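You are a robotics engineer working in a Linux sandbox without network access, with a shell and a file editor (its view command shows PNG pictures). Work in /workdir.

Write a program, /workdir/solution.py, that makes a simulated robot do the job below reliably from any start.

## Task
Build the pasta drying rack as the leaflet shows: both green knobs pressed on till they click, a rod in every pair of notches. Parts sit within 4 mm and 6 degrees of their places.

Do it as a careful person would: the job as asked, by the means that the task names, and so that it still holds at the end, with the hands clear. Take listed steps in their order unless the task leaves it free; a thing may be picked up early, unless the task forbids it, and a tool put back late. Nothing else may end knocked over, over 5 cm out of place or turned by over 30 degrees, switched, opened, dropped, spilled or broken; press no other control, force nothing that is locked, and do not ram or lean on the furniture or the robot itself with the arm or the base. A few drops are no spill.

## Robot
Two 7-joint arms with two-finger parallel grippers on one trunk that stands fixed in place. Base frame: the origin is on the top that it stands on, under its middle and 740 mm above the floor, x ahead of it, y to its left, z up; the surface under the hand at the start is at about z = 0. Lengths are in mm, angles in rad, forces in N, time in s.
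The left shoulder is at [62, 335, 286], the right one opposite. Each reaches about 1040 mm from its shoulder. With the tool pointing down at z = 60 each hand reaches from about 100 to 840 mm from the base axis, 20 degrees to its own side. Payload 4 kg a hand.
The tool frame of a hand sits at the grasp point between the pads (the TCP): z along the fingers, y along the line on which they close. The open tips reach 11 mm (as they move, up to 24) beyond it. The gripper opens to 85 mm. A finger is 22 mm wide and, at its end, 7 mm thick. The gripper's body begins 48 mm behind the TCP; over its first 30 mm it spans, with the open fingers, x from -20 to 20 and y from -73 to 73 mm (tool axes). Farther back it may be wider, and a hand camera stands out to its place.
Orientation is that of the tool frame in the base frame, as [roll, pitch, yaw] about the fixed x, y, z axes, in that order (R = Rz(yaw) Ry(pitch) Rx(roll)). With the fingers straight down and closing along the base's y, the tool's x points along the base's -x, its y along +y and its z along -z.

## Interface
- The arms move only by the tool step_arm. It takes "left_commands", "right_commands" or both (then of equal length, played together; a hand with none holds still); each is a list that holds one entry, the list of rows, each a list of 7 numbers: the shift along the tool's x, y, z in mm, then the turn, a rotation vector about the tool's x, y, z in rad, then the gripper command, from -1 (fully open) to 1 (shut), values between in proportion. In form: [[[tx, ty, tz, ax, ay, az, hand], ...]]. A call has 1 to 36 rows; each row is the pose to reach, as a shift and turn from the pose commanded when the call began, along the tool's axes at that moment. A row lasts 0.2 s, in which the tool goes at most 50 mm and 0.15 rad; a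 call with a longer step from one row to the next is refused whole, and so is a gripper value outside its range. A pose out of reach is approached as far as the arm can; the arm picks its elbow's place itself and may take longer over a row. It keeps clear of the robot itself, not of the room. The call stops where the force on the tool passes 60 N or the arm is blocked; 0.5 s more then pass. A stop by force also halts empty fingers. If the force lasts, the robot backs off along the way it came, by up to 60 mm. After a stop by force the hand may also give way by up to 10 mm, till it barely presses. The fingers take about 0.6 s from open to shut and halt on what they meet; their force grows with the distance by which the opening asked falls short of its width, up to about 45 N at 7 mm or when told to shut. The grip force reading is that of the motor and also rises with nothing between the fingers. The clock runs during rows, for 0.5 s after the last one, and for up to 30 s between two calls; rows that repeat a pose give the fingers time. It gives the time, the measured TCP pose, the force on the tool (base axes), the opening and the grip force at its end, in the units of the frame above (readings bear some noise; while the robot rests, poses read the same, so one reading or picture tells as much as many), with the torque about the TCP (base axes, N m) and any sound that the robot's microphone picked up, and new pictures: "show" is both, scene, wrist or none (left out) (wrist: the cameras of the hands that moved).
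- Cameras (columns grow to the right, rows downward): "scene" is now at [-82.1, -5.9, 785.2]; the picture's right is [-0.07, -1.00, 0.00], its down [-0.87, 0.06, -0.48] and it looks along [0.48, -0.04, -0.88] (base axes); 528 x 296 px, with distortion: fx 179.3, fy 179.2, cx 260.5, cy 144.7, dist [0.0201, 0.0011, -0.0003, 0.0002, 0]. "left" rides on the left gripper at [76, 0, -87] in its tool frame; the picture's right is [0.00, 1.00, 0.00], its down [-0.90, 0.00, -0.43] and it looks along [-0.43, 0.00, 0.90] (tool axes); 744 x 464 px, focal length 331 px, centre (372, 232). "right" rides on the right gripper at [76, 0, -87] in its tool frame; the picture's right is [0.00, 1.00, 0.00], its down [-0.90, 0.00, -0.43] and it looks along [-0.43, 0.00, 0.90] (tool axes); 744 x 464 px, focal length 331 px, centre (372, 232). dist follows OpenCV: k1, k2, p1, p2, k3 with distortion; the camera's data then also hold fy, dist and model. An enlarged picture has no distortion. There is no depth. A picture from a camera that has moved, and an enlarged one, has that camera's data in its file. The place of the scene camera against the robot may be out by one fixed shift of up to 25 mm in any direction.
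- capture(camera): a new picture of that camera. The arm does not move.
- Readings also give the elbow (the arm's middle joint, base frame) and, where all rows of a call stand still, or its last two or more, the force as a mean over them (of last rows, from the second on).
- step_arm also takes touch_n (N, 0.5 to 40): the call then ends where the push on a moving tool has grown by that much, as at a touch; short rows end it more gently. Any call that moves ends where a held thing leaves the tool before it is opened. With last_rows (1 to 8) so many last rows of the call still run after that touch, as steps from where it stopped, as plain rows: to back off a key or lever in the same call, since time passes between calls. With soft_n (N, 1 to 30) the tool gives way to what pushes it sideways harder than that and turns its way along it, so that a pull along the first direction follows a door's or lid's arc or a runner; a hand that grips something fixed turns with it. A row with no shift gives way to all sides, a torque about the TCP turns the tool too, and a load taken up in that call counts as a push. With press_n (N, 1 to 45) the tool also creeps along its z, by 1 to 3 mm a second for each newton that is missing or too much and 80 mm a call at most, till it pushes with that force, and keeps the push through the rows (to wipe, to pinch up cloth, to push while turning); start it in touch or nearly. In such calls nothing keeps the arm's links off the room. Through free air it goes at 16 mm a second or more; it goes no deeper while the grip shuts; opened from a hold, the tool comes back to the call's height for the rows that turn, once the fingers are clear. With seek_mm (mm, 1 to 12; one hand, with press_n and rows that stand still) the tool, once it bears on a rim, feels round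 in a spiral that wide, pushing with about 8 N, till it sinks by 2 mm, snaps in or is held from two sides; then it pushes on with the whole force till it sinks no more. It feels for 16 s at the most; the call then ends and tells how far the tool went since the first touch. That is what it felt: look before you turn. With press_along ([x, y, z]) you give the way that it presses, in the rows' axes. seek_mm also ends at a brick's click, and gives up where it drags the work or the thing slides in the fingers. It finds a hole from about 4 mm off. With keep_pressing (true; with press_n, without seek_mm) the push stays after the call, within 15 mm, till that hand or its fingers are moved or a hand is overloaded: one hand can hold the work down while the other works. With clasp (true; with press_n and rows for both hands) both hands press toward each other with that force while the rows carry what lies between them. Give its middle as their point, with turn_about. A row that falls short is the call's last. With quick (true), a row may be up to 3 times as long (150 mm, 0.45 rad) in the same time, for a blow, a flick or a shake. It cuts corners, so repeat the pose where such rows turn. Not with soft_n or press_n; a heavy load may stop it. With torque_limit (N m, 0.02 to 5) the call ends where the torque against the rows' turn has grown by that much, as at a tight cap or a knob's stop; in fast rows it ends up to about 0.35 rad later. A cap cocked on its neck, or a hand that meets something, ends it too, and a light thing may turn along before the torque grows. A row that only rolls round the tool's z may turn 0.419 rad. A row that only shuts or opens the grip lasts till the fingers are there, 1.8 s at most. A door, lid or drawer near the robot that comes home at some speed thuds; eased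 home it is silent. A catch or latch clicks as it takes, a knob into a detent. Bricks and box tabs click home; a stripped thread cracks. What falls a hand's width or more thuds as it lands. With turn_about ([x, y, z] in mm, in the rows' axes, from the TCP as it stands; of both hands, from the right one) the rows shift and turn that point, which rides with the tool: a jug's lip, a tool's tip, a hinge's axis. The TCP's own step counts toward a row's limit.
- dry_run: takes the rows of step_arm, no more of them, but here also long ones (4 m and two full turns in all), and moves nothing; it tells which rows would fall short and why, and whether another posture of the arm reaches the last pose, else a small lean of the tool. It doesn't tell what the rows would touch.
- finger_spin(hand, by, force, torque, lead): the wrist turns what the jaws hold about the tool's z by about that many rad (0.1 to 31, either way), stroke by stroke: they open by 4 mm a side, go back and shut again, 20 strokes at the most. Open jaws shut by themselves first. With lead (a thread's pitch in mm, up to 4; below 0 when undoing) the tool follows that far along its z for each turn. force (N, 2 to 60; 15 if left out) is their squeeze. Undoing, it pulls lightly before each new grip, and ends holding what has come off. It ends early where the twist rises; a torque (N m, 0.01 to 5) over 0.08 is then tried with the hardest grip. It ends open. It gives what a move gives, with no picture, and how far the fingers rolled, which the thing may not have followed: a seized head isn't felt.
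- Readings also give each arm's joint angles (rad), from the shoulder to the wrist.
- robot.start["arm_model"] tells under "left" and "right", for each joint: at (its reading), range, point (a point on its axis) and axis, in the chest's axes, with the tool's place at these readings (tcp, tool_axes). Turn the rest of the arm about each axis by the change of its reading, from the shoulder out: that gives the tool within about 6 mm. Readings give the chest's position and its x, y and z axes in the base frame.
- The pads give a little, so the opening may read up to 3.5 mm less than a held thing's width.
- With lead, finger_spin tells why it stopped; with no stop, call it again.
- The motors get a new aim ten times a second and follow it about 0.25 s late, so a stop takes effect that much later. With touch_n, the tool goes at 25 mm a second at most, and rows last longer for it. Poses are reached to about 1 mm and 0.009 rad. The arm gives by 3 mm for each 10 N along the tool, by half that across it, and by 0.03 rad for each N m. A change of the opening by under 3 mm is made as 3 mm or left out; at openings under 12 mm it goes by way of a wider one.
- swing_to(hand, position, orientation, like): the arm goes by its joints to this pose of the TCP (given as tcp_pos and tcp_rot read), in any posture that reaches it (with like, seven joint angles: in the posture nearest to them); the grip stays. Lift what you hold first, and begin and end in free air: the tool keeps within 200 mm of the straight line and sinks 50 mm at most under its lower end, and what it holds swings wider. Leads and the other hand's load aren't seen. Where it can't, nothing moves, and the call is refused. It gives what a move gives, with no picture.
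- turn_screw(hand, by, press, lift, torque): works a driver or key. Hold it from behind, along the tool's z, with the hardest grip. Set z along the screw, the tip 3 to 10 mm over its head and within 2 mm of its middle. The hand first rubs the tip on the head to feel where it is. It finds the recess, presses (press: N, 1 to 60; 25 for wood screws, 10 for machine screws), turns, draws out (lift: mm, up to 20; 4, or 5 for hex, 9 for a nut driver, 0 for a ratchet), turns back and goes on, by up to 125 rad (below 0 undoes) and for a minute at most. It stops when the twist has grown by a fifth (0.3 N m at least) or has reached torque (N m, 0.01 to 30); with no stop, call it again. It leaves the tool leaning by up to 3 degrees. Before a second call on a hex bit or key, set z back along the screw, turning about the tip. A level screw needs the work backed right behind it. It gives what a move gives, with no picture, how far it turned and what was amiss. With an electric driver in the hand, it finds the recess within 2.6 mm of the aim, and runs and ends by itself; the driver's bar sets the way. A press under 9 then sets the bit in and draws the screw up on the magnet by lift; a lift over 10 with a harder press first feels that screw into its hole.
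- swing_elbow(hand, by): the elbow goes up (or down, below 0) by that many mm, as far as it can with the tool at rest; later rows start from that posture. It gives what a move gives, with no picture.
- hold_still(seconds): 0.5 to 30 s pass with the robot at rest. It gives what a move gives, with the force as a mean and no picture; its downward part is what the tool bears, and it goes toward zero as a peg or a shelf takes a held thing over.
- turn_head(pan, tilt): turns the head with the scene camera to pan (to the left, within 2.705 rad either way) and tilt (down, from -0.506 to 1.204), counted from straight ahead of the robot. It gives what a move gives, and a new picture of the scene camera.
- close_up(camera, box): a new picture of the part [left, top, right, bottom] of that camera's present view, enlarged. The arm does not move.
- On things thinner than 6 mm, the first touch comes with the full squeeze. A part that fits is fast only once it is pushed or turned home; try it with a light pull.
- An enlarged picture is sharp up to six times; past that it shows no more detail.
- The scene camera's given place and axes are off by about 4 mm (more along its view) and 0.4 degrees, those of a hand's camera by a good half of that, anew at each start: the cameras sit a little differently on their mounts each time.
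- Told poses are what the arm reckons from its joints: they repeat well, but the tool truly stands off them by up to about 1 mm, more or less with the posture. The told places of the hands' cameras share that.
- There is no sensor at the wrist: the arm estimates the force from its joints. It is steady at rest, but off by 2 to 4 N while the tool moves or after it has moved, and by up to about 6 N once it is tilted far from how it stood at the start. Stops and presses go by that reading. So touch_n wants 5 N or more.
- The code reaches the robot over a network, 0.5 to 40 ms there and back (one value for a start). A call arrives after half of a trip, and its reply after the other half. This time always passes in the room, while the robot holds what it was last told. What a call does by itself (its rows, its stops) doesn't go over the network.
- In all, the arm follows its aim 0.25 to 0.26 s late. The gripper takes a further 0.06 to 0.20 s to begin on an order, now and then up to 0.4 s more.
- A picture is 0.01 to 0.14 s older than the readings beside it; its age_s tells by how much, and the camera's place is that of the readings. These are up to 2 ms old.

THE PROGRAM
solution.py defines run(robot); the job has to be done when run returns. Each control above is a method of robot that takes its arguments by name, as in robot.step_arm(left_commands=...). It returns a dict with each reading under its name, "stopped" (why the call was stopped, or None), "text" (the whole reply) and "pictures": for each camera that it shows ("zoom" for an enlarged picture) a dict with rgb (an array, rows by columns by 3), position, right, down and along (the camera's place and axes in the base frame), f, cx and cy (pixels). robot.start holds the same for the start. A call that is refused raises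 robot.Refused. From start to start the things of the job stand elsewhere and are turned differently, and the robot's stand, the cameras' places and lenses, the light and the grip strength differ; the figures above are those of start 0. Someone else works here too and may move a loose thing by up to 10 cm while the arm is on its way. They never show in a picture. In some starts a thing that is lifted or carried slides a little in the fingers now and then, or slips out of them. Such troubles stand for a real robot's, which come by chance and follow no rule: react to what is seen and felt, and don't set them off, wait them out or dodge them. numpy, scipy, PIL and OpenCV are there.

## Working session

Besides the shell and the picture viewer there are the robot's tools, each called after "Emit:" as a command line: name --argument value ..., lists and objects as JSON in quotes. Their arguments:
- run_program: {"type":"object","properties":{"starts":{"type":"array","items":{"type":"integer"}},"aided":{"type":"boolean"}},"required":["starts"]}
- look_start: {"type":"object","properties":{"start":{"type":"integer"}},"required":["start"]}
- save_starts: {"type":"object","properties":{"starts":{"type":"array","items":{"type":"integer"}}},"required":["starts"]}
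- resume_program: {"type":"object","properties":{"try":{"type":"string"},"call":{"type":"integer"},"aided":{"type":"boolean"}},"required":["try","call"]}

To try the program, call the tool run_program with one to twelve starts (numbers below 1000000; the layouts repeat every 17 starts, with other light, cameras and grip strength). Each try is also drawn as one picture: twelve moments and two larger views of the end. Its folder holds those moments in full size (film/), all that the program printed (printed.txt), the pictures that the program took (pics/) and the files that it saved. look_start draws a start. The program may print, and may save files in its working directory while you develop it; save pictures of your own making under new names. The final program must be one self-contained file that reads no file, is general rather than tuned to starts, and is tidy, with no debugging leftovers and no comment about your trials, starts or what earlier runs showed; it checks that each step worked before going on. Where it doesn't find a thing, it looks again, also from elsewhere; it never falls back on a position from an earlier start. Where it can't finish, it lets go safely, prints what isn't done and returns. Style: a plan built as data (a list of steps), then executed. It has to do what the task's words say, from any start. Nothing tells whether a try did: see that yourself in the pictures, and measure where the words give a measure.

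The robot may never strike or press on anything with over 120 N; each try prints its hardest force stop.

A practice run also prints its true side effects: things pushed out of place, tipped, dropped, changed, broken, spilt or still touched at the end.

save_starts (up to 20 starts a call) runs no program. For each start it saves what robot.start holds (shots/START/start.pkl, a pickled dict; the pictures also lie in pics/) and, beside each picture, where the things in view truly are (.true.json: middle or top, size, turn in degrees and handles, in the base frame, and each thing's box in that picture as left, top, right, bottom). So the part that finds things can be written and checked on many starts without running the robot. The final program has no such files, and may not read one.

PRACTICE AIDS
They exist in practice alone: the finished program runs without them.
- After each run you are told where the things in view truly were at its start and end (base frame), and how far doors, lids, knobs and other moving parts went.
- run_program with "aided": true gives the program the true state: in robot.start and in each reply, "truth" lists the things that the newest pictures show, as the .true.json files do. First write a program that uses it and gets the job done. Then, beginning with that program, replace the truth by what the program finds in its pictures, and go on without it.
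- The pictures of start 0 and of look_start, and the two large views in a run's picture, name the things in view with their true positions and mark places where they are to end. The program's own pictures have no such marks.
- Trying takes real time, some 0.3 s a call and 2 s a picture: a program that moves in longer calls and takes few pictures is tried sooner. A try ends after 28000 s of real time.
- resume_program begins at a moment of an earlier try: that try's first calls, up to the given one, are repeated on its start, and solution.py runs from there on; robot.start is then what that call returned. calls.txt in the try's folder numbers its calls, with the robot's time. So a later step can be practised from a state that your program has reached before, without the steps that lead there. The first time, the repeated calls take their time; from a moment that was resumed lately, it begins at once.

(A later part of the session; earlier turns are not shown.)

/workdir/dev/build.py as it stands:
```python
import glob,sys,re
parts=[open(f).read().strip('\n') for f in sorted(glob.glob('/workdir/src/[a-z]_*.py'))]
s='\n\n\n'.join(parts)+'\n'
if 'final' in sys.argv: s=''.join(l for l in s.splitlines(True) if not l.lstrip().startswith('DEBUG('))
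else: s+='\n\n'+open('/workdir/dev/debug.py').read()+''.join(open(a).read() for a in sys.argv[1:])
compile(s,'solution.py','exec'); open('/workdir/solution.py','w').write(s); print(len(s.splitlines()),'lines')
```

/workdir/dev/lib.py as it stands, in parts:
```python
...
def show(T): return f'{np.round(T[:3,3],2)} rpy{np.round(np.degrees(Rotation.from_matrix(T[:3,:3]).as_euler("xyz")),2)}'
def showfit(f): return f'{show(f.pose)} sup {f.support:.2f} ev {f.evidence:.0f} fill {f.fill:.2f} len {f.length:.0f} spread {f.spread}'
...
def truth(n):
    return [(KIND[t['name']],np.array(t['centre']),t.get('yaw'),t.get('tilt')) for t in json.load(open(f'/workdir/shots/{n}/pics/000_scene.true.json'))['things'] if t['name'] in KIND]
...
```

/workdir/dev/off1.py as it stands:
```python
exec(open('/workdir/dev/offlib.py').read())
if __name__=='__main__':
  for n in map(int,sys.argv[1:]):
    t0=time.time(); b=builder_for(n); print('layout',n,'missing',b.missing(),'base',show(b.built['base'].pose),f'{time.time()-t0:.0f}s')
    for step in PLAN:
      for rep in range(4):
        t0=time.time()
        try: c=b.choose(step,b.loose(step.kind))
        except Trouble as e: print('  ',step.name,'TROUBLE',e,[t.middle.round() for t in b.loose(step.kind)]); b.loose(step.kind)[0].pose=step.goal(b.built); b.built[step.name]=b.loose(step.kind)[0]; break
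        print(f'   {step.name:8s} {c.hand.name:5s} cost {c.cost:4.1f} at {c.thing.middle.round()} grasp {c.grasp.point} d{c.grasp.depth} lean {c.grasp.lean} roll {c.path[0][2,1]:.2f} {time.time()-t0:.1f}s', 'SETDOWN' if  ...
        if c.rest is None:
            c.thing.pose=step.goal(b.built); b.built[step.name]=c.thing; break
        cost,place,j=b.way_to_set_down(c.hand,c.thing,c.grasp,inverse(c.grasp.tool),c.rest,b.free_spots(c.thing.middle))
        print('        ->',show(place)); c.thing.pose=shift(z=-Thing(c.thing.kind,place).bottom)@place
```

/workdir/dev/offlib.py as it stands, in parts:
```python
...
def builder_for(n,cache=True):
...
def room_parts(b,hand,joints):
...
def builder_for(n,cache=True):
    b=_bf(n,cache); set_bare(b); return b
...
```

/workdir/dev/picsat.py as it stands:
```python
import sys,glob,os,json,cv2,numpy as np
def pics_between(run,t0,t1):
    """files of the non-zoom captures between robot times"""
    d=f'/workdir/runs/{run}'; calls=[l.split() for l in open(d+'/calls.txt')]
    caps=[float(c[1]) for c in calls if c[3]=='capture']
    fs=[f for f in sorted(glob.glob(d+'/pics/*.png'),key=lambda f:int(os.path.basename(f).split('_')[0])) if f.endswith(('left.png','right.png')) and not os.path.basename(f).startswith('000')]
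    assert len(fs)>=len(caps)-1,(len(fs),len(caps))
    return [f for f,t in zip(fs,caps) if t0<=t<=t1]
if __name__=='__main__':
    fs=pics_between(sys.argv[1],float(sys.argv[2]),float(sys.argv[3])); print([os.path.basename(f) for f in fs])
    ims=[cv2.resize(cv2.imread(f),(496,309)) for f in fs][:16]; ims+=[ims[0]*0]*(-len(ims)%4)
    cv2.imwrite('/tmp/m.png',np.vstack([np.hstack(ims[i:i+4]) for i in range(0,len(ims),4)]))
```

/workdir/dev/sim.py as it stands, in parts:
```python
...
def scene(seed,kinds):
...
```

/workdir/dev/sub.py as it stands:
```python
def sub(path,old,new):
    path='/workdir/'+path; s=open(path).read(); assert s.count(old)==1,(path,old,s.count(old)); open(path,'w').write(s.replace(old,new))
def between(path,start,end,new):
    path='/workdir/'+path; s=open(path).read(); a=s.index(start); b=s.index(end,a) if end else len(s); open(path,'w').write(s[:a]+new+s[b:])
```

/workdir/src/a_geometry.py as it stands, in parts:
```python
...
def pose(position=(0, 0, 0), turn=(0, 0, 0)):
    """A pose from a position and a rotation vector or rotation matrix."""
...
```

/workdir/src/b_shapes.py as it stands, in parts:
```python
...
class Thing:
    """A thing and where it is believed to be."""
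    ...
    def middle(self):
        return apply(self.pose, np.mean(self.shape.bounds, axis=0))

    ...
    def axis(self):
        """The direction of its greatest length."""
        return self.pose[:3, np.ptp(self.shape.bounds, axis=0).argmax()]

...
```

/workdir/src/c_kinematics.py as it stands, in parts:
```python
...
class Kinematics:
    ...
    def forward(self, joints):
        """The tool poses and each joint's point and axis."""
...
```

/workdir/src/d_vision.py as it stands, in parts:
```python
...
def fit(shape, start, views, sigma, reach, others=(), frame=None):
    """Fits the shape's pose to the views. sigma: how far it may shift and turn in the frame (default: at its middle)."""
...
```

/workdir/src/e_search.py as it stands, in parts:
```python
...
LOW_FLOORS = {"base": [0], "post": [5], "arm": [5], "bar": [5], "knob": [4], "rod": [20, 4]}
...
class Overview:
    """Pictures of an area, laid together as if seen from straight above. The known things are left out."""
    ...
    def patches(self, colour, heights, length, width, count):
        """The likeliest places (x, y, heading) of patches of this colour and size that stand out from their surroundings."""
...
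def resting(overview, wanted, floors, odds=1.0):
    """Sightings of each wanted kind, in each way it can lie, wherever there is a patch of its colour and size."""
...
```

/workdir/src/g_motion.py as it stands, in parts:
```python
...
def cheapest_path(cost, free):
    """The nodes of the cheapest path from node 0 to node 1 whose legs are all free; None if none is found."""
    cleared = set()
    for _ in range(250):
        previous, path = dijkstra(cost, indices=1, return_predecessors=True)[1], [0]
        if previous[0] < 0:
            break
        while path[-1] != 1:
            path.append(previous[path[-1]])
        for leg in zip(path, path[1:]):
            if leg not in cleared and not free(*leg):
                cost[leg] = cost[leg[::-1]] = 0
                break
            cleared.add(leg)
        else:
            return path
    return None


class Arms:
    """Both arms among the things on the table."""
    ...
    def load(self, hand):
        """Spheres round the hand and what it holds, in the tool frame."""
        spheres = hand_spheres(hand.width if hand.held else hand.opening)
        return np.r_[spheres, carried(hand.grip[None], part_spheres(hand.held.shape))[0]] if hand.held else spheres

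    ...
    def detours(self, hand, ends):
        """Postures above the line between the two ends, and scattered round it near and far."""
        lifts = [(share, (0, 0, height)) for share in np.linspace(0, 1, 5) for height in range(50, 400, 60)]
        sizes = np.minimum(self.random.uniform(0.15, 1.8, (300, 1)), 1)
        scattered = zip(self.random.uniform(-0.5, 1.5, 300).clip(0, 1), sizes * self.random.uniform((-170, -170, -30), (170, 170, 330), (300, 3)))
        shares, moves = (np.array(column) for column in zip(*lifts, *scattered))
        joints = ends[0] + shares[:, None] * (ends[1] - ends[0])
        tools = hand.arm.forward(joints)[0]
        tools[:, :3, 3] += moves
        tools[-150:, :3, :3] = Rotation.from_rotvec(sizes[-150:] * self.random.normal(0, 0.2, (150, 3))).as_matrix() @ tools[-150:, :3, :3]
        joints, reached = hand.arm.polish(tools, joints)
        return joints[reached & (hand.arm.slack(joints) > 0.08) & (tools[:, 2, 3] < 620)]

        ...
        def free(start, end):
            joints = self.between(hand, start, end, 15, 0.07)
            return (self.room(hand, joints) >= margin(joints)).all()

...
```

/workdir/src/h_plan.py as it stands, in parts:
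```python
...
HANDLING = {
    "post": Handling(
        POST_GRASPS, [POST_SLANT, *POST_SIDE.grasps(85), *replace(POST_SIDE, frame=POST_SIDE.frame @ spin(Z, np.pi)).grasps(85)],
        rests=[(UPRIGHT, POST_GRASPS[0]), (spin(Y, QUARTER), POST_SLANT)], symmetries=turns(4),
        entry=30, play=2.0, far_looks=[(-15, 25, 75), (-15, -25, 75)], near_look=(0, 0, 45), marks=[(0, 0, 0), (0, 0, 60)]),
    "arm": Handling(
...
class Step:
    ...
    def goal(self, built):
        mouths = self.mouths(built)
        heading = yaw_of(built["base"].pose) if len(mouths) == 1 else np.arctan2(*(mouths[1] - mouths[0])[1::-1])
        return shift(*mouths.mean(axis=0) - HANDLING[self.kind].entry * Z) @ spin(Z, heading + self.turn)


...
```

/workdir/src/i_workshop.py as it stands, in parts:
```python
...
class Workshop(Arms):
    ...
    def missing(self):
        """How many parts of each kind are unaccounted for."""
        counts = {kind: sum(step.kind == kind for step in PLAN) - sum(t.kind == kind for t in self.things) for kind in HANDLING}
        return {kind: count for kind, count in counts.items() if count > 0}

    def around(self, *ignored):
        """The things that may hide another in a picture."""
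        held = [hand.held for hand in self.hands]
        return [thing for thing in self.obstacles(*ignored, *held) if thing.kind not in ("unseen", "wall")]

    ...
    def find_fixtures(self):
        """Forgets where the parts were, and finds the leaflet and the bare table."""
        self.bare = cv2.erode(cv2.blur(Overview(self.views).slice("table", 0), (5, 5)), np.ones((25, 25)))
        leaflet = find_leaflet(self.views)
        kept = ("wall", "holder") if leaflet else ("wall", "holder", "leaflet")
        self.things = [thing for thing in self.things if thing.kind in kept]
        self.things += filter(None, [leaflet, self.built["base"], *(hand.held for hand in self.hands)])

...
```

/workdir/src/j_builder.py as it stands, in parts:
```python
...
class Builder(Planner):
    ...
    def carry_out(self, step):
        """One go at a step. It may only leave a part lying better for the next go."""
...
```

```bash
cd /workdir && cat dev/sim2.py; cat > /tmp/t.py <<'EOF'
import os; os.environ['LEAN']='1'
__name__='x'
exec(open('/workdir/dev/sim.py').read())
for seed in (3,23,53):
    b,step,th,n,ri=scene(seed,'post,arm,bar,rod,rod'.split(','))
    print(seed,step.name,'base',show(b.built['base'].pose),'thing',th.middle.round(),th.axis.round(2))
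    old=Arms.route
    def route(self,hand,goal):
        try: return old(self,hand,goal)
        except Trouble:
            print('  FAILED from',show(hand.pose),'to',show(hand.arm.forward(goal[None])[0][0]),'held',hand.held and hand.held.kind)
            room_parts(self,hand,np.linspace(hand.joints,goal,12)); raise
    Arms.route=route
    try: b.carry_out(step)
    except Trouble as e: print(e)
    Arms.route=old
EOF
OMP_NUM_THREADS=1 python3 /tmp/t.py
```

```text
_a=__import__('sys').argv; _n=__name__; __name__='x'
exec(open('/workdir/dev/sim.py').read())
import traceback
_route=Arms.route
def route(self,hand,goal):
    try: return _route(self,hand,goal)
    except Trouble:
        ends=np.array([hand.joints,goal]); print('  NO WAY',hand.name,[f.name for f in traceback.extract_stack()][-5:-1],'held',hand.held is not None)
        for T,q in zip(hand.arm.forward(ends)[0],ends): print('    ',show(T),q.round(2))
        room_parts(self,hand,ends); raise
Arms.route=route
for seed in map(int,_a[2:]): trial(seed,_a[1].split(','))
3 rod 1 base [349.58 -40.67  -0.09] rpy[ 0.02  0.   89.81] thing [271. -93.  24.] [ 0.98 -0.13  0.13]
  FAILED from [220.5  -86.3  114.22] rpy[-180.      7.45  172.46] to [390.06  99.2  321.21] rpy[-180.     -0.    -90.19] held rod
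      stands [ 75. 101. 127. 154. 182. 209. 230. 249. 265. 266. 266. 246.]
      low [ 75.  83.  94. 108. 124. 142. 162. 184. 208. 234. 262. 289.]
      linkstand [138. 154. 171. 188. 202. 213. 216. 217. 219. 220. 222. 224.]
      load post[350.  64. 147.] [125.  99.  71.  42.  20.   5.  -3. -11.  -9.   8.  20.  40.]
      load post[ 349. -146.  147.] [ 21.  62.  45.  36.  51.  67.  81.  85. 101. 126. 136. 152.]
      load arm[350.  64. 235.] [ 71.  52.  32.  16.   2.  -5. -11.  -9. -10.  -1.  23.  51.]
      load arm[ 349. -146.  235.] [ 10.   9.  13.  29.  50.  60.  73.  92. 115. 128. 140. 157.]
      load bar[350. -41. 254.] [ 74.  44.  17.  -6. -10. -21.  -8. -15.  -9. -11.  14.  41.]
      load knob[350.  64. 273.] [141. 112.  85.  58.  32.   9.   0. -10. -17.  -5.   8.  21.]
      room [ 10.   9.  13.  -6. -10. -21. -11. -15. -17. -11.   8.  21.]
there is no free way
23 rod 5 base [306.7  -71.95  -0.02] rpy[-0.05  0.01 94.89] thing [ 210. -134.   18.] [ 0.57 -0.82  0.09]
  FAILED from [180.91 -91.83 110.89] rpy[180.     5.16 124.82] to [404.31  76.93 321.28] rpy[-180.     -0.    -85.11] held rod
      stands [ 60.  77.  99. 125. 152. 179. 210. 238. 264. 289. 284. 249.]
      low [ 75.  92. 110. 129. 148. 167. 186. 206. 227. 247. 268. 289.]
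      linkstand [ 89. 107. 125. 142. 157. 171. 184. 194. 202. 209. 215. 221.]
      load post[298.  33. 147.] [79. 57. 36. 20.  9. -3. -0. 10. 29. 51. 74. 87.]
      load post[ 316. -177.  147.] [ 37. -18.  25.  56.  47.  58.  76.  97. 101. 116. 142. 177.]
      load arm[ 316. -177.  235.] [ 38.  38.  30.  32.  40.  57.  81.  98. 102. 113. 132. 157.]
      load arm[298.  33. 235.] [  6.  14.  24.  12.   2.   4.   5. -16.  -9.   7.  28.  51.]
      load bar[307. -72. 254.] [ 75.  45.  11. -20. -13. -17. -13.   5.  -3.  29.  66.  93.]
      load knob[298.  33. 273.] [102.  76.  53.  27.   5. -12. -12.  -4.  13.  36.  58.  82.]
      load rod[267. -75. 244.] [ 44.  10. -25. -24. -11.  11.  25.  14.  42.  75. 111. 136.]
      load rod[347. -69. 244.] [107.  82.  55.  26.  13.   6. -17.  -9. -12.   9.  42.  69.]
      load rod[232. -78. 244.] [  9. -25. -37. -18.  12.  25.  33.  47.  77. 110. 145. 168.]
      load rod[381. -66. 244.] [140. 107.  83.  60.  40.  35.  14.   2. -11.   5.  26.  50.]
      room [  6. -25. -37. -24. -13. -17. -17. -16. -12.   5.  26.  50.]
there is no free way
53 rod 1 base [322.73 -30.27  -0.06] rpy[-0.01 -0.02 12.01] thing [318. -65.  45.] [-0.87  0.39  0.29]
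  FAILED from [ 380.36 -103.36  126.24] rpy[-151.35   16.62  -24.09] to [213.66 -94.36 328.75] rpy[180.    -0.    12.01] held rod
      stands [149. 123.  98.  77.  60.  51.  47.  48.  50.  57.  70.  85.]
      low [ 76.  91. 106. 122. 138. 156. 175. 195. 217. 241. 266. 292.]
      linkstand [270. 261. 253. 246. 239. 235. 232. 223. 209. 196. 183. 172.]
      load post[220. -52. 147.] [  4.  -1.  -5.  -6. -11. -14. -18.  -9.  -4.  -5.  15.  40.]
      load arm[425.  -8. 235.] [  4.   3. -16.  -7.   6.  29.  55.  82. 111. 128. 141. 157.]
      load arm[220. -52. 235.] [ 47.  40.  35.  29.  22.  12.   1. -14. -12.   6.  28.  53.]
      load bar[323. -30. 254.] [ 64.  35.   9. -11. -19. -20. -19.  -9.  -8.  -1.  21.  47.]
      load knob[220. -52. 273.] [ 89.  82.  75.  54.  34.  18.  19.   9.  -5. -10.   1.  23.]
      room [  4.  -1. -16. -11. -19. -20. -19. -14. -12. -10.   1.  23.]
there is no free way
```

```bash
cd /workdir && cat > /tmp/e4.py <<'EOF'
exec(open('/workdir/dev/sub.py').read())
sub('src/g_motion.py','''        """Postures above the line between the two ends, and scattered round it near and far."""
        lifts = [(share, (0, 0, height)) for share in np.linspace(0, 1, 5) for height in range(50, 400, 60)]
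''','''        """Postures above the line between the two ends, scattered round it, and drawn lengthwise from the start."""
        lifts = [(share, (0, 0, height)) for share in np.linspace(0, 1, 5) for height in range(50, 400, 60)]
        along = hand.pose[:3, :3] @ Thing(hand.held.kind, hand.grip).axis if hand.held else hand.pose[:3, 0]
        lifts += [(0, along * length + Z * height) for length in range(-270, 271, 60) for height in (-25, 0, 120, 240)]
''')
EOF
python3 /tmp/e4.py;  LEAN=1 OMP_NUM_THREADS=1 timeout 570 python3 dev/sim.py post,arm,bar,rod,rod s 3 22 23 41 51 53
```

```text
OK   3 rod rest 12 el 7 layout 13 [271, -93, 24] -8 75s l:-50,0,0.00 !there is no free way !there is no free way l:-50,0,0.00
OK   22 bar rest 7 el 9 layout 13 [261, -157, 24] 55 44s l:-60,6,0.00 !there is no free way l:-30,6,0.00
OK   23 rod rest 12 el 5 layout 0 [210, -134, 18] -55 31s l:-50,0,0.00 !there is no free way l:-50,0,0.30
OK   41 arm rest 5 el 10 layout 11 [208, 37, 35] -55 41s l:-61,2,0.40 !there is no free way l:92,4,0.87 l:92,4,0.87 l:57,13,0.00
OK   51 arm rest 5 el 12 layout 6 [170, 23, 40] 103 26s l:0,3,-0.60 !there is no free way l:92,4,0.87 l:57,13,0.00
OK   53 rod rest 12 el 17 layout 12 [318, -65, 45] 156 16s r:-70,0,0.00 !there is no free way r:-50,0,0.00
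```

```bash
cd /workdir && cat > /tmp/t.py <<'EOF'
import os; os.environ['LEAN']='1'
__name__='x'
exec(open('/workdir/dev/sim.py').read())
from scipy.sparse.csgraph import connected_components
_cp=cheapest_path
def cheapest_path(cost,free):
    n=len(cost); calls=[]
    def f(a,b):
        r=free(a,b); calls.append((a,b,r)); return r
    p=_cp(cost,f)
    if p is None:
        print('   nodes',n,'checks',len(calls),'from0 ok',sum(r for a,b,r in calls if a==0),'of',sum(1 for a,b,r in calls if a==0),'to1 ok',sum(r for a,b,r in calls if b==1),'of',sum(1 for a,b,r in calls if b==1),'all from0',sum(free(0,k) for k in range(2,n)),'all to 1',sum(free(k,1) for k in range(2,n)))
    return p
for seed in (23,53,22):
    b,step,th,n,ri=scene(seed,'post,arm,bar,rod,rod'.split(','))
    print(seed)
    try: b.carry_out(step)
    except Trouble as e: print(e)
EOF
OMP_NUM_THREADS=1 python3 /tmp/t.py
```

```text
23
   nodes 148 checks 255 from0 ok 5 of 144 to1 ok 0 of 6 all from0 5 all to 1 128
   nodes 146 checks 256 from0 ok 6 of 141 to1 ok 0 of 7 all from0 7 all to 1 125
   nodes 155 checks 255 from0 ok 5 of 147 to1 ok 0 of 6 all from0 6 all to 1 132
   nodes 176 checks 255 from0 ok 5 of 171 to1 ok 0 of 6 all from0 5 all to 1 153
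   nodes 147 checks 253 from0 ok 3 of 140 to1 ok 0 of 4 all from0 3 all to 1 129
   nodes 153 checks 254 from0 ok 4 of 148 to1 ok 0 of 5 all from0 4 all to 1 130
   nodes 180 checks 258 from0 ok 8 of 161 to1 ok 0 of 8 all from0 8 all to 1 152
there is no free way
53
   nodes 151 checks 252 from0 ok 2 of 148 to1 ok 0 of 3 all from0 2 all to 1 117
   nodes 141 checks 251 from0 ok 1 of 140 to1 ok 0 of 2 all from0 1 all to 1 104
   nodes 140 checks 252 from0 ok 2 of 138 to1 ok 0 of 3 all from0 2 all to 1 99
   nodes 166 checks 252 from0 ok 2 of 162 to1 ok 0 of 3 all from0 2 all to 1 123
   nodes 184 checks 251 from0 ok 1 of 173 to1 ok 0 of 2 all from0 1 all to 1 147
   nodes 164 checks 253 from0 ok 3 of 149 to1 ok 0 of 4 all from0 3 all to 1 126
   nodes 176 checks 252 from0 ok 2 of 163 to1 ok 0 of 3 all from0 2 all to 1 138
there is no free way
22
   nodes 120 checks 252 from0 ok 2 of 119 to1 ok 0 of 3 all from0 2 all to 1 106
   nodes 120 checks 237 from0 ok 1 of 119 to1 ok 0 of 2 all from0 1 all to 1 107
   nodes 110 checks 253 from0 ok 3 of 108 to1 ok 0 of 4 all from0 3 all to 1 92
   nodes 118 checks 252 from0 ok 2 of 117 to1 ok 0 of 3 all from0 2 all to 1 106
   nodes 117 checks 254 from0 ok 4 of 115 to1 ok 0 of 5 all from0 4 all to 1 96
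   nodes 137 checks 136 from0 ok 0 of 136 to1 ok 0 of 1 all from0 0 all to 1 123
   nodes 137 checks 252 from0 ok 2 of 135 to1 ok 0 of 3 all from0 2 all to 1 124
there is no free way
```

```bash
cd /workdir && sed -i 's/    for _ in range(250):/    for _ in range(900):/' src/g_motion.py && LEAN=1 OMP_NUM_THREADS=1 timeout 570 python3 dev/sim.py post,arm,bar,rod,rod s 3 22 23 41 51 53
```

```text
OK   3 rod rest 12 el 7 layout 13 [271, -93, 24] -8 29s l:-50,0,0.00
OK   22 bar rest 7 el 9 layout 13 [261, -157, 24] 55 80s l:-60,6,0.00 !there is no free way l:-30,6,0.00
OK   23 rod rest 12 el 5 layout 0 [210, -134, 18] -55 28s l:-50,0,0.00
OK   41 arm rest 5 el 10 layout 11 [208, 37, 35] -55 26s l:-61,2,0.40 l:92,4,0.87 l:92,4,0.87 l:57,13,0.00
OK   51 arm rest 5 el 12 layout 6 [170, 23, 40] 103 19s l:0,3,-0.60 l:92,4,0.87 l:57,13,0.00
OK   53 rod rest 12 el 17 layout 12 [318, -65, 45] 156 8s r:-70,0,0.00
```

```bash
cd /workdir && mkdir -p /tmp/oldcache && cp dev/cache_*.pkl /tmp/oldcache/ && cat > /tmp/t.py <<'EOF'
exec(open('/workdir/dev/offlib.py').read())
for n in map(int,sys.argv[1:]):
    b=builder_for(n,cache=False); old,_=pickle.load(open(f'/tmp/oldcache/cache_{n}.pkl','rb'))
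    old=[Thing(k,p) for k,p in old]
    tr=truth(n)
    d=[(t.kind,round(min(np.linalg.norm(t.middle-o.middle) for o in old if o.kind==t.kind),1)) for t in b.things]
    e=[(t.kind,round(min(np.linalg.norm((t.middle-c)[:2]) for k,c,_,_ in tr if k==t.kind),1)) for t in b.things if t.kind in HANDLING]
    print(n,'missing',b.missing(),len(b.things),len(old),'changed',[x for x in d if x[1]>1],'err',[x for x in e if x[1]>4],flush=True)
EOF
export OMP_NUM_THREADS=1; (python3 /tmp/t.py 0 1 2 3 4 5 6 7 8 > /tmp/a.txt 2>&1 & python3 /tmp/t.py 9 10 11 12 13 14 15 16 > /tmp/b.txt 2>&1; wait); cat /tmp/a.txt /tmp/b.txt
```

```text
0 missing {} 18 18 changed [('holder', np.float64(1.8))] err [('rod', np.float64(7.8)), ('rod', np.float64(8.7))]
1 missing {} 18 18 changed [('holder', np.float64(1.4)), ('holder', np.float64(1.2))] err [('rod', np.float64(4.2))]
2 missing {} 18 18 changed [] err []
3 missing {} 18 18 changed [('holder', np.float64(2.0)), ('holder', np.float64(1.2))] err [('rod', np.float64(4.9))]
4 missing {} 18 18 changed [('holder', np.float64(3.2)), ('holder', np.float64(2.8))] err [('rod', np.float64(7.0))]
5 missing {} 18 18 changed [] err []
6 missing {} 18 18 changed [('holder', np.float64(2.2))] err []
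7 missing {} 18 18 changed [('holder', np.float64(6.2))] err []
8 missing {} 18 18 changed [('holder', np.float64(1.5)), ('holder', np.float64(5.9))] err []
9 missing {'post': 1} 16 18 changed [('knob', np.float64(1.1)), ('holder', np.float64(1.3))] err []
10 missing {} 18 18 changed [] err []
11 missing {} 18 18 changed [('holder', np.float64(1.9))] err [('rod', np.float64(11.7))]
12 missing {} 18 18 changed [('holder', np.float64(1.3))] err []
13 missing {} 18 18 changed [('knob', np.float64(5.2)), ('holder', np.float64(4.1)), ('holder', np.float64(1.3))] err []
14 missing {'post': 1} 16 18 changed [('holder', np.float64(4.5))] err [('bar', np.float64(4.2))]
15 missing {} 18 18 changed [] err [('knob', np.float64(348.7)), ('rod', np.float64(5.0))]
16 missing {} 18 18 changed [] err []
```

```bash
cd /workdir && export OMP_NUM_THREADS=1; (python3 dev/off1.py 0 1 2 3 4 5 6 7 8 > /tmp/a.txt 2>&1 & python3 dev/off1.py 9 10 11 12 13 14 15 16 > /tmp/b.txt 2>&1; wait); cat /tmp/a.txt /tmp/b.txt | grep -c cost; cat /tmp/a.txt /tmp/b.txt | grep "layout\|TROUBLE\|SETDOWN\|Error" | cut -c1-170
```

```text
118
layout 0 missing {} base [306.7  -71.95  -0.02] rpy[-0.05  0.01 94.89] 0s
layout 1 missing {} base [ 344.85 -185.02   -0.1 ] rpy[ 0.03  0.04 39.31] 0s
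layout 2 missing {} base [323.18  21.5    0.09] rpy[-0.   -0.   97.02] 0s
layout 3 missing {} base [346.8   40.22  -0.14] rpy[ 0.03  0.01 22.09] 0s
layout 4 missing {} base [343.8  -33.81  -0.03] rpy[ 0.01 -0.03 79.28] 0s
layout 5 missing {} base [313.48  38.29  -0.08] rpy[-0.01 -0.02 33.97] 0s
layout 6 missing {} base [325.53  45.66  -0.14] rpy[ -0.02   0.01 171.06] 0s
layout 7 missing {} base [305.5   27.12   0.04] rpy[  0.     0.   178.24] 0s
layout 8 missing {} base [350.35  -9.73  -0.09] rpy[ 0.01 -0.   11.93] 0s
layout 9 missing {'post': 1} base [288.62   0.55  -0.03] rpy[ 0.   -0.06  5.34] 0s
   post 2 TROUBLE no post is seen that can be taken to its seat []
    except Trouble as e: print('  ',step.name,'TROUBLE',e,[t.middle.round() for t in b.loose(step.kind)]); b.loose(step.kind)[0].pose=step.goal(b.built); b.built[step.nam
IndexError: list index out of range
```

```bash
cd /workdir && cat > /tmp/t.py <<'EOF'
exec(open('/workdir/dev/offlib.py').read())
for n in (9,14):
    b=builder_for(n); old,_=pickle.load(open(f'/tmp/oldcache/cache_{n}.pkl','rb'))
    print([show(p) for k,p in old if k=='post'],[(c,y) for k,c,y,t in truth(n) if k=='post'])
    b.find_fixtures(); ov=Overview(b.views,b.around())
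    for s in resting(ov,{'post':2},LOW_FLOORS):
        if s.fit.support>0.3: print('  ',s.odds,showfit(s.fit)[:110])
    print([ (t.kind,t.middle.round()) for t in b.things])
    print(ov.patches('walnut',5+249*np.array([.25,.5,.75]),24,24,8))
EOF
OMP_NUM_THREADS=1 python3 /tmp/t.py; grep -h "sight post\|\] things" runs/019_start26/log.txt runs/020_start43/log.txt runs/020_start31/log.txt | cut -c1-200 | head -20
```

```text
['[454.07 424.21   9.35] rpy[ 0.05 -0.1  -0.05]', '[450.36 354.67  22.87] rpy[0.04 0.06 0.58]'] [(array([455., 425., 133.]), -90.0), (array([455., 350., 133.]), -90.0)]
   1.0 [454.24 424.12   9.47] rpy[ 0.04 -0.15 -0.18] sup 0.79 ev 587 fill 0.73 len 931 spread [0.11  0.137 0.239 0.00
   1.0 [454.21 424.12   9.43] rpy[ 0.04 -0.14 -0.16] sup 0.79 ev 579 fill 0.73 len 931 spread [0.11  0.137 0.242 0.00
   1.0 [455.07 424.18   5.03] rpy[-0.05 -0.04 63.93] sup 0.55 ev -151 fill 0.66 len 944 spread [0.126 0.161 0.416 0.0
   1.0 [450.94 352.7    3.17] rpy[ 0.05 -0.04 -6.31] sup 0.49 ev 59 fill 0.61 len 1150 spread [0.098 0.161 0.486 0.00
   1.0 [448.29 353.72   3.03] rpy[ 0.    0.02 25.48] sup 0.42 ev -187 fill 0.58 len 1249 spread [0.104 0.175 0.65  0.
   1.0 [452.94 349.31   8.46] rpy[ 0.14 -0.02 67.69] sup 0.35 ev -123 fill 0.59 len 1115 spread [0.134 0.166 0.306 0.
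   1.0 [470.19 404.78   4.75] rpy[  0.02   0.02 -17.87] sup 0.47 ev 33 fill 0.55 len 1373 spread [0.092 0.191 0.847 0
   1.0 [468.44 414.07   5.19] rpy[ 0.05 -0.01 39.84] sup 0.41 ev -100 fill 0.49 len 1244 spread [0.106 0.158 0.687 0.
   1.0 [467.33 405.11   4.98] rpy[ 0.04  0.03 87.03] sup 0.31 ev -53 fill 0.53 len 1138 spread [0.125 0.182 0.994 0.0
   0.75 [239.23  96.58  25.49] rpy[179.84  87.9  -68.58] sup 0.65 ev 501 fill 0.74 len 2337 spread [0.211 0.142 0.332 
   0.75 [156.67 304.78  16.33] rpy[  0.05  87.62 -68.33] sup 0.58 ev 77 fill 0.77 len 2245 spread [0.331 0.164 0.381 0
   0.75 [349.79 266.67  13.33] rpy[ 23.27  89.94 105.69] sup 0.42 ev -34 fill 0.52 len 1971 spread [0.316 0.117 0.62  
   0.75 [382.89 486.82   9.61] rpy[  0.23  87.79 -96.85] sup 0.59 ev 928 fill 0.44 len 2015 spread [0.363 0.159 0.754 
   0.75 [298.47 201.05  22.84] rpy[178.07  88.91 -91.73] sup 0.52 ev 495 fill 0.42 len 1973 spread [0.247 0.15  0.498 
   0.75 [298.28 433.54  22.43] rpy[-178.59   89.08   91.3 ] sup 0.51 ev 472 fill 0.44 len 2020 spread [0.293 0.16  0.5
   0.75 [ 529.41 -442.18   11.75] rpy[-0.6  88.91 90.06] sup 0.45 ev -99 fill 0.30 len 1999 spread [0.587 0.164 0.547 
   0.75 [ 526.47 -220.88   17.21] rpy[179.22  88.44  90.04] sup 0.41 ev -263 fill 0.29 len 2165 spread [0.823 0.18  0.
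   0.75 [ 755.22 -438.21   20.62] rpy[178.5   89.13   1.  ] sup 0.31 ev -627 fill 0.29 len 1962 spread [0.326 0.151 0.
[('wall', array([1095.,    0.,  750.])), ('holder', array([454., 424.,  17.])), ('leaflet', array([600.,  14., 138.])), ('base', array([289.,   1.,  26.]))]
[(np.float64(452.5), np.float64(425.0), np.float64(0.0)), (np.float64(452.5), np.float64(352.5), np.float64(0.0)), (np.float64(470.0), np.float64(410.0), np.float64(0.0)), (np.float64(302.5), np.float64(247.5), np.float64(0.0))]
['[463.64 263.48   3.48] rpy[-0.    0.11 -1.94]', '[467.01 334.62  23.21] rpy[-0.01  0.17  5.44]'] [(array([468., 334., 133.]), -93.0), (array([464., 260., 133.]), -93.0)]
   1.0 [463.57 263.52   4.32] rpy[-0.04  0.14 -1.92] sup 0.72 ev 695 fill 0.71 len 715 spread [0.09  0.22  0.416 0.00
   1.0 [463.4  266.12   4.18] rpy[ 0.    0.06 32.95] sup 0.53 ev -123 fill 0.65 len 714 spread [0.089 0.229 0.596 0.0
   1.0 [464.32 256.13   4.95] rpy[ 0.03  0.05 67.36] sup 0.62 ev 332 fill 0.68 len 975 spread [0.081 0.181 0.632 0.00
   1.0 [466.91 334.52   7.95] rpy[-0.05  0.2   5.19] sup 0.58 ev 73 fill 0.76 len 1082 spread [0.098 0.163 0.402 0.00
   1.0 [466.92 334.56   8.07] rpy[-0.06  0.19  5.14] sup 0.57 ev 48 fill 0.75 len 1075 spread [0.098 0.163 0.411 0.00
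   1.0 [467.39 335.38   8.73] rpy[ 0.04  0.   50.95] sup 0.51 ev -123 fill 0.70 len 1084 spread [0.112 0.174 0.433 0.
   1.0 [452.57 234.14   5.2 ] rpy[ 0.01 -0.   -9.15] sup 0.37 ev -168 fill 0.45 len 1095 spread [0.216 0.522 1.298 0.
   1.0 [456.95 238.33   4.68] rpy[ 0.02  0.   67.16] sup 0.46 ev -18 fill 0.58 len 1204 spread [0.146 0.342 0.735 0.0
   1.0 [474.59 290.93   6.65] rpy[ 0.04 -0.   42.34] sup 0.42 ev -131 fill 0.53 len 1021 spread [0.141 0.303 0.852 0.
   1.0 [473.44 277.81   3.79] rpy[ 0.01 -0.02 67.55] sup 0.52 ev 168 fill 0.63 len 1097 spread [0.12  0.275 0.793 0.0
   0.75 [172.08  11.6   12.51] rpy[  2.3   89.33 101.44] sup 0.47 ev 118 fill 0.64 len 2294 spread [0.238 0.226 0.445 
   0.75 [135.75 232.81  13.46] rpy[ -4.59  89.72 -85.01] sup 0.44 ev 71 fill 0.66 len 2219 spread [0.307 0.25  0.501 0
   0.75 [359.02 123.36  20.67] rpy[176.2   89.27 -96.45] sup 0.47 ev -78 fill 0.54 len 2341 spread [0.421 0.114 0.657 
   0.75 [369.58 349.09  20.28] rpy[-177.51   89.12   89.76] sup 0.50 ev 155 fill 0.58 len 2296 spread [0.296 0.109 0.4
   0.75 [303.52 115.8   18.85] rpy[-2.   89.12 85.25] sup 0.49 ev -28 fill 0.57 len 2297 spread [0.283 0.109 0.515 0.0
   0.75 [313.   349.97  21.4 ] rpy[ 23.99  89.98 -68.78] sup 0.54 ev 797 fill 0.50 len 2255 spread [0.392 0.1   0.547 
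   0.75 [ 527.15 -557.21   13.76] rpy[178.38  89.68 -91.54] sup 0.42 ev -243 fill 0.30 len 2185 spread [0.431 0.154 0.
   0.75 [ 526.14 -325.09   12.42] rpy[ -2.13  89.87 -91.65] sup 0.43 ev -209 fill 0.31 len 2184 spread [0.373 0.155 0.
[('wall', array([1095.,    0.,  750.])), ('holder', array([464., 263.,  17.])), ('leaflet', array([608., -79., 136.])), ('base', array([ 315., -139.,   26.]))]
[(np.float64(465.0), np.float64(260.0), np.float64(0.0)), (np.float64(467.5), np.float64(332.5), np.float64(0.0)), (np.float64(460.0), np.float64(285.0), np.float64(0.0)), (np.float64(457.5), np.float64(232.5), np.float64(0.0))]
[  52.2]   sight post [454.2 350.8   8.6] rpy[0.1 0.1 0.8] sup 0.86 fill 0.74 ev 1395 len 1155
[  52.2]   sight post [454.5 425.4   7.2] rpy[0.1 0.1 0.7] sup 0.72 fill 0.77 ev 1045 len 1319
[  52.2] things [('wall', [1095, 0, 750]), ('leaflet', [601, 15, 137]), ('base', [289, 1, 26]), ('post', [454, 351, 133]), ('post', [455, 425, 132]), ('arm', [299, 331, 21]), ('arm', [193, 216, 21]), 
[  50.5]   sight post [453.9 351.3   9.6] rpy[0.  0.1 0.2] sup 0.92 fill 0.80 found 1709 miss 208 len 1130
[  50.5]   sight post [454.3 426.1   9.7] rpy[ 0.1 -0.   0. ] sup 0.83 fill 0.82 found 1617 miss 381 len 1235
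[  50.5] things [('wall', [1095, 0, 750]), ('leaflet', [602, 16, 138]), ('base', [289, 2, 26]), ('post', [454, 351, 134]), ('post', [454, 426, 134]), ('arm', [299, 331, 23]), ('arm', [193, 217, 23]), 
[ 359.2] things [('wall', [1095, 0, 750]), ('holder', [454, 351, 17]), ('holder', [454, 426, 17]), ('leaflet', [602, 17, 136]), ('base', [290, 2, 26]), ('post', [186, -8, 148]), ('post', [395, 12, 146
[ 498.3] things [('wall', [1095, 0, 750]), ('holder', [454, 351, 17]), ('holder', [454, 426, 17]), ('leaflet', [602, 16, 138]), ('base', [290, 2, 26]), ('post', [185, -9, 148]), ('post', [395, 12, 146
[1035.2] things [('wall', [1095, 0, 750]), ('holder', [454, 351, 17]), ('holder', [454, 426, 17]), ('leaflet', [602, 16, 136]), ('base', [290, 1, 26]), ('post', [186, -9, 146]), ('post', [395, 12, 145
[  51.8]   sight post [467.  334.3   7.8] rpy[-0.  -0.1 -2.6] sup 0.81 fill 0.84 found 1480 miss 336 len 1142
[  51.8]   sight post [463.3 259.9   7.3] rpy[-0.1  0.  -2.5] sup 0.88 fill 0.71 found 1318 miss 245 len 1006
[  51.8] things [('wall', [1095, 0, 750]), ('leaflet', [609, -79, 138]), ('base', [316, -138, 26]), ('post', [463, 260, 132]), ('post', [467, 334, 132]), ('arm', [307, 247, 21]), ('arm', [152, 138, 13
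[ 725.9] things [('wall', [1095, 0, 750]), ('holder', [463, 260, 17]), ('holder', [467, 334, 17]), ('leaflet', [610, -79, 138]), ('base', [316, -138, 26]), ('post', [211, -145, 147]), ('post', [421, -
```

```bash
cd /workdir && cp /tmp/oldcache/cache_*.pkl dev/ && export OMP_NUM_THREADS=1; (python3 dev/off1.py 9 10 11 12 > /tmp/a.txt 2>&1 & python3 dev/off1.py 13 14 15 16 > /tmp/b.txt 2>&1; wait); cat /tmp/a.txt /tmp/b.txt | grep -c cost; cat /tmp/a.txt /tmp/b.txt | grep "TROUBLE\|SETDOWN\|Error" | cut -c1-170;  cat /tmp/a.txt /tmp/b.txt | grep cost | awk '{for(i=1;i<=NF;i++) if($i=="cost" && $(i+1)>6) print}'; python3 dev/build.py dev/drops.py
```

```text
108
   knob 2   left  cost 10.8 at [453.  91.  13.] grasp (0, 0) d3 lean 0 roll 0.15 1.9s SETDOWN
   knob 2   right cost  6.1 at [330. 490.  12.] grasp (-2.6, 18) d7 lean -0.61 roll -0.00 1.3s SETDOWN
   knob 2   left  cost  4.7 at [516. 502.  14.] grasp (0, 3) d4.5 lean -2.18 roll -0.00 1.0s SETDOWN
   knob 2   right cost  5.2 at [330. 525.  12.] grasp (-2.6, 18) d7 lean -0.61 roll 0.00 1.5s SETDOWN
   rod 6    left  cost  9.5 at [ 176. -265.   22.] grasp (-50, 0) d4.5 lean 0 roll 0.25 0.6s 
   knob 2   left  cost 10.8 at [453.  91.  13.] grasp (0, 0) d3 lean 0 roll 0.15 1.9s SETDOWN
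   knob 2   right cost  6.1 at [330. 490.  12.] grasp (-2.6, 18) d7 lean -0.61 roll -0.00 1.3s SETDOWN
   rod 2    right cost  6.1 at [ 334. -389.   25.] grasp (-50, 0) d12 lean 0.0 roll -0.00 1.8s 
   rod 3    right cost  6.7 at [ 294. -385.   25.] grasp (-50, 0) d12 lean 0.0 roll -0.25 1.5s 
   rod 4    left  cost  7.1 at [ 255. -380.   26.] grasp (-50, 0) d12 lean 0.0 roll 0.00 1.2s 
   rod 5    left  cost  8.0 at [ 215. -376.   26.] grasp (-50, 0) d12 lean 0.0 roll 0.00 0.9s 
   rod 6    right cost  9.3 at [ 176. -370.   26.] grasp (-50, 0) d4.5 lean 0 roll 0.48 0.6s 
   arm 2    left  cost  6.1 at [180. 353.  15.] grasp (92, 13) d7 lean 0.35 roll 0.00 0.3s 
   rod 4    right cost  6.5 at [ 277. -407.   27.] grasp (-50, 0) d12 lean 0.0 roll 0.25 1.0s 
   rod 5    right cost  8.4 at [ 236. -407.   24.] grasp (-50, 0) d4.5 lean 0 roll 0.48 0.8s 
   rod 6    right cost  7.1 at [ 198. -405.   28.] grasp (-50, 0) d12 lean 0.0 roll 0.25 0.6s 
   rod 3    left  cost  6.1 at [ 317. -317.   27.] grasp (-50, 0) d12 lean 0.0 roll 0.00 1.4s 
   rod 4    right cost  7.3 at [ 277. -324.   27.] grasp (-50, 0) d12 lean 0.0 roll 0.25 1.1s 
   rod 5    right cost  7.9 at [ 238. -332.   26.] grasp (-50, 0) d12 lean 0.0 roll 0.25 0.8s 
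   rod 6    left  cost  9.1 at [ 196. -339.   22.] grasp (-50, 0) d1.8 lean 0.3 roll 0.25 0.6s 
   rod 3    right cost  6.8 at [ 301. -386.   25.] grasp (-50, 0) d12 lean 0.0 roll -0.25 1.4s 
   rod 4    left  cost  7.3 at [ 261. -384.   27.] grasp (-50, 0) d12 lean 0.0 roll 0.00 1.2s 
   rod 5    right cost  8.0 at [ 221. -383.   27.] grasp (-50, 0) d4.5 lean 0 roll -0.48 0.8s 
   rod 6    right cost  9.1 at [ 181. -380.   26.] grasp (-50, 0) d4.5 lean 0 roll 0.48 0.6s 
   rod 3    right cost  6.6 at [ 329. -375.   25.] grasp (-50, 0) d12 lean 0.0 roll 0.00 1.4s 
   rod 4    right cost  7.3 at [ 289. -374.   26.] grasp (-50, 0) d4.5 lean 0 roll 0.25 1.1s 
   rod 5    right cost  9.8 at [ 249. -373.   26.] grasp (-50, 0) d4.5 lean 0 roll 0.48 0.8s 
   rod 6    left  cost  7.6 at [ 210. -371.   27.] grasp (-50, 0) d1.8 lean 0.3 roll -0.00 0.6s 
   rod 3    right cost  6.8 at [ 308. -346.   26.] grasp (-50, 0) d12 lean 0.0 roll -0.25 1.5s 
   rod 4    right cost  7.2 at [ 269. -356.   29.] grasp (-50, 0) d12 lean 0.0 roll -0.48 1.3s 
   rod 5    left  cost  8.6 at [ 230. -366.   25.] grasp (-50, 0) d4.5 lean 0 roll -0.25 0.9s 
   rod 6    left  cost  8.8 at [ 189. -370.   24.] grasp (-50, 0) d1.8 lean 0.3 roll 0.25 0.6s 
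   rod 2    left  cost  7.3 at [395. -48.  28.] grasp (-50, 0) d12 lean 0.0 roll 0.00 1.8s 
   rod 4    left  cost  7.3 at [274. -47.  22.] grasp (-50, 0) d12 lean 0.0 roll 0.00 1.2s 
2239 lines
```

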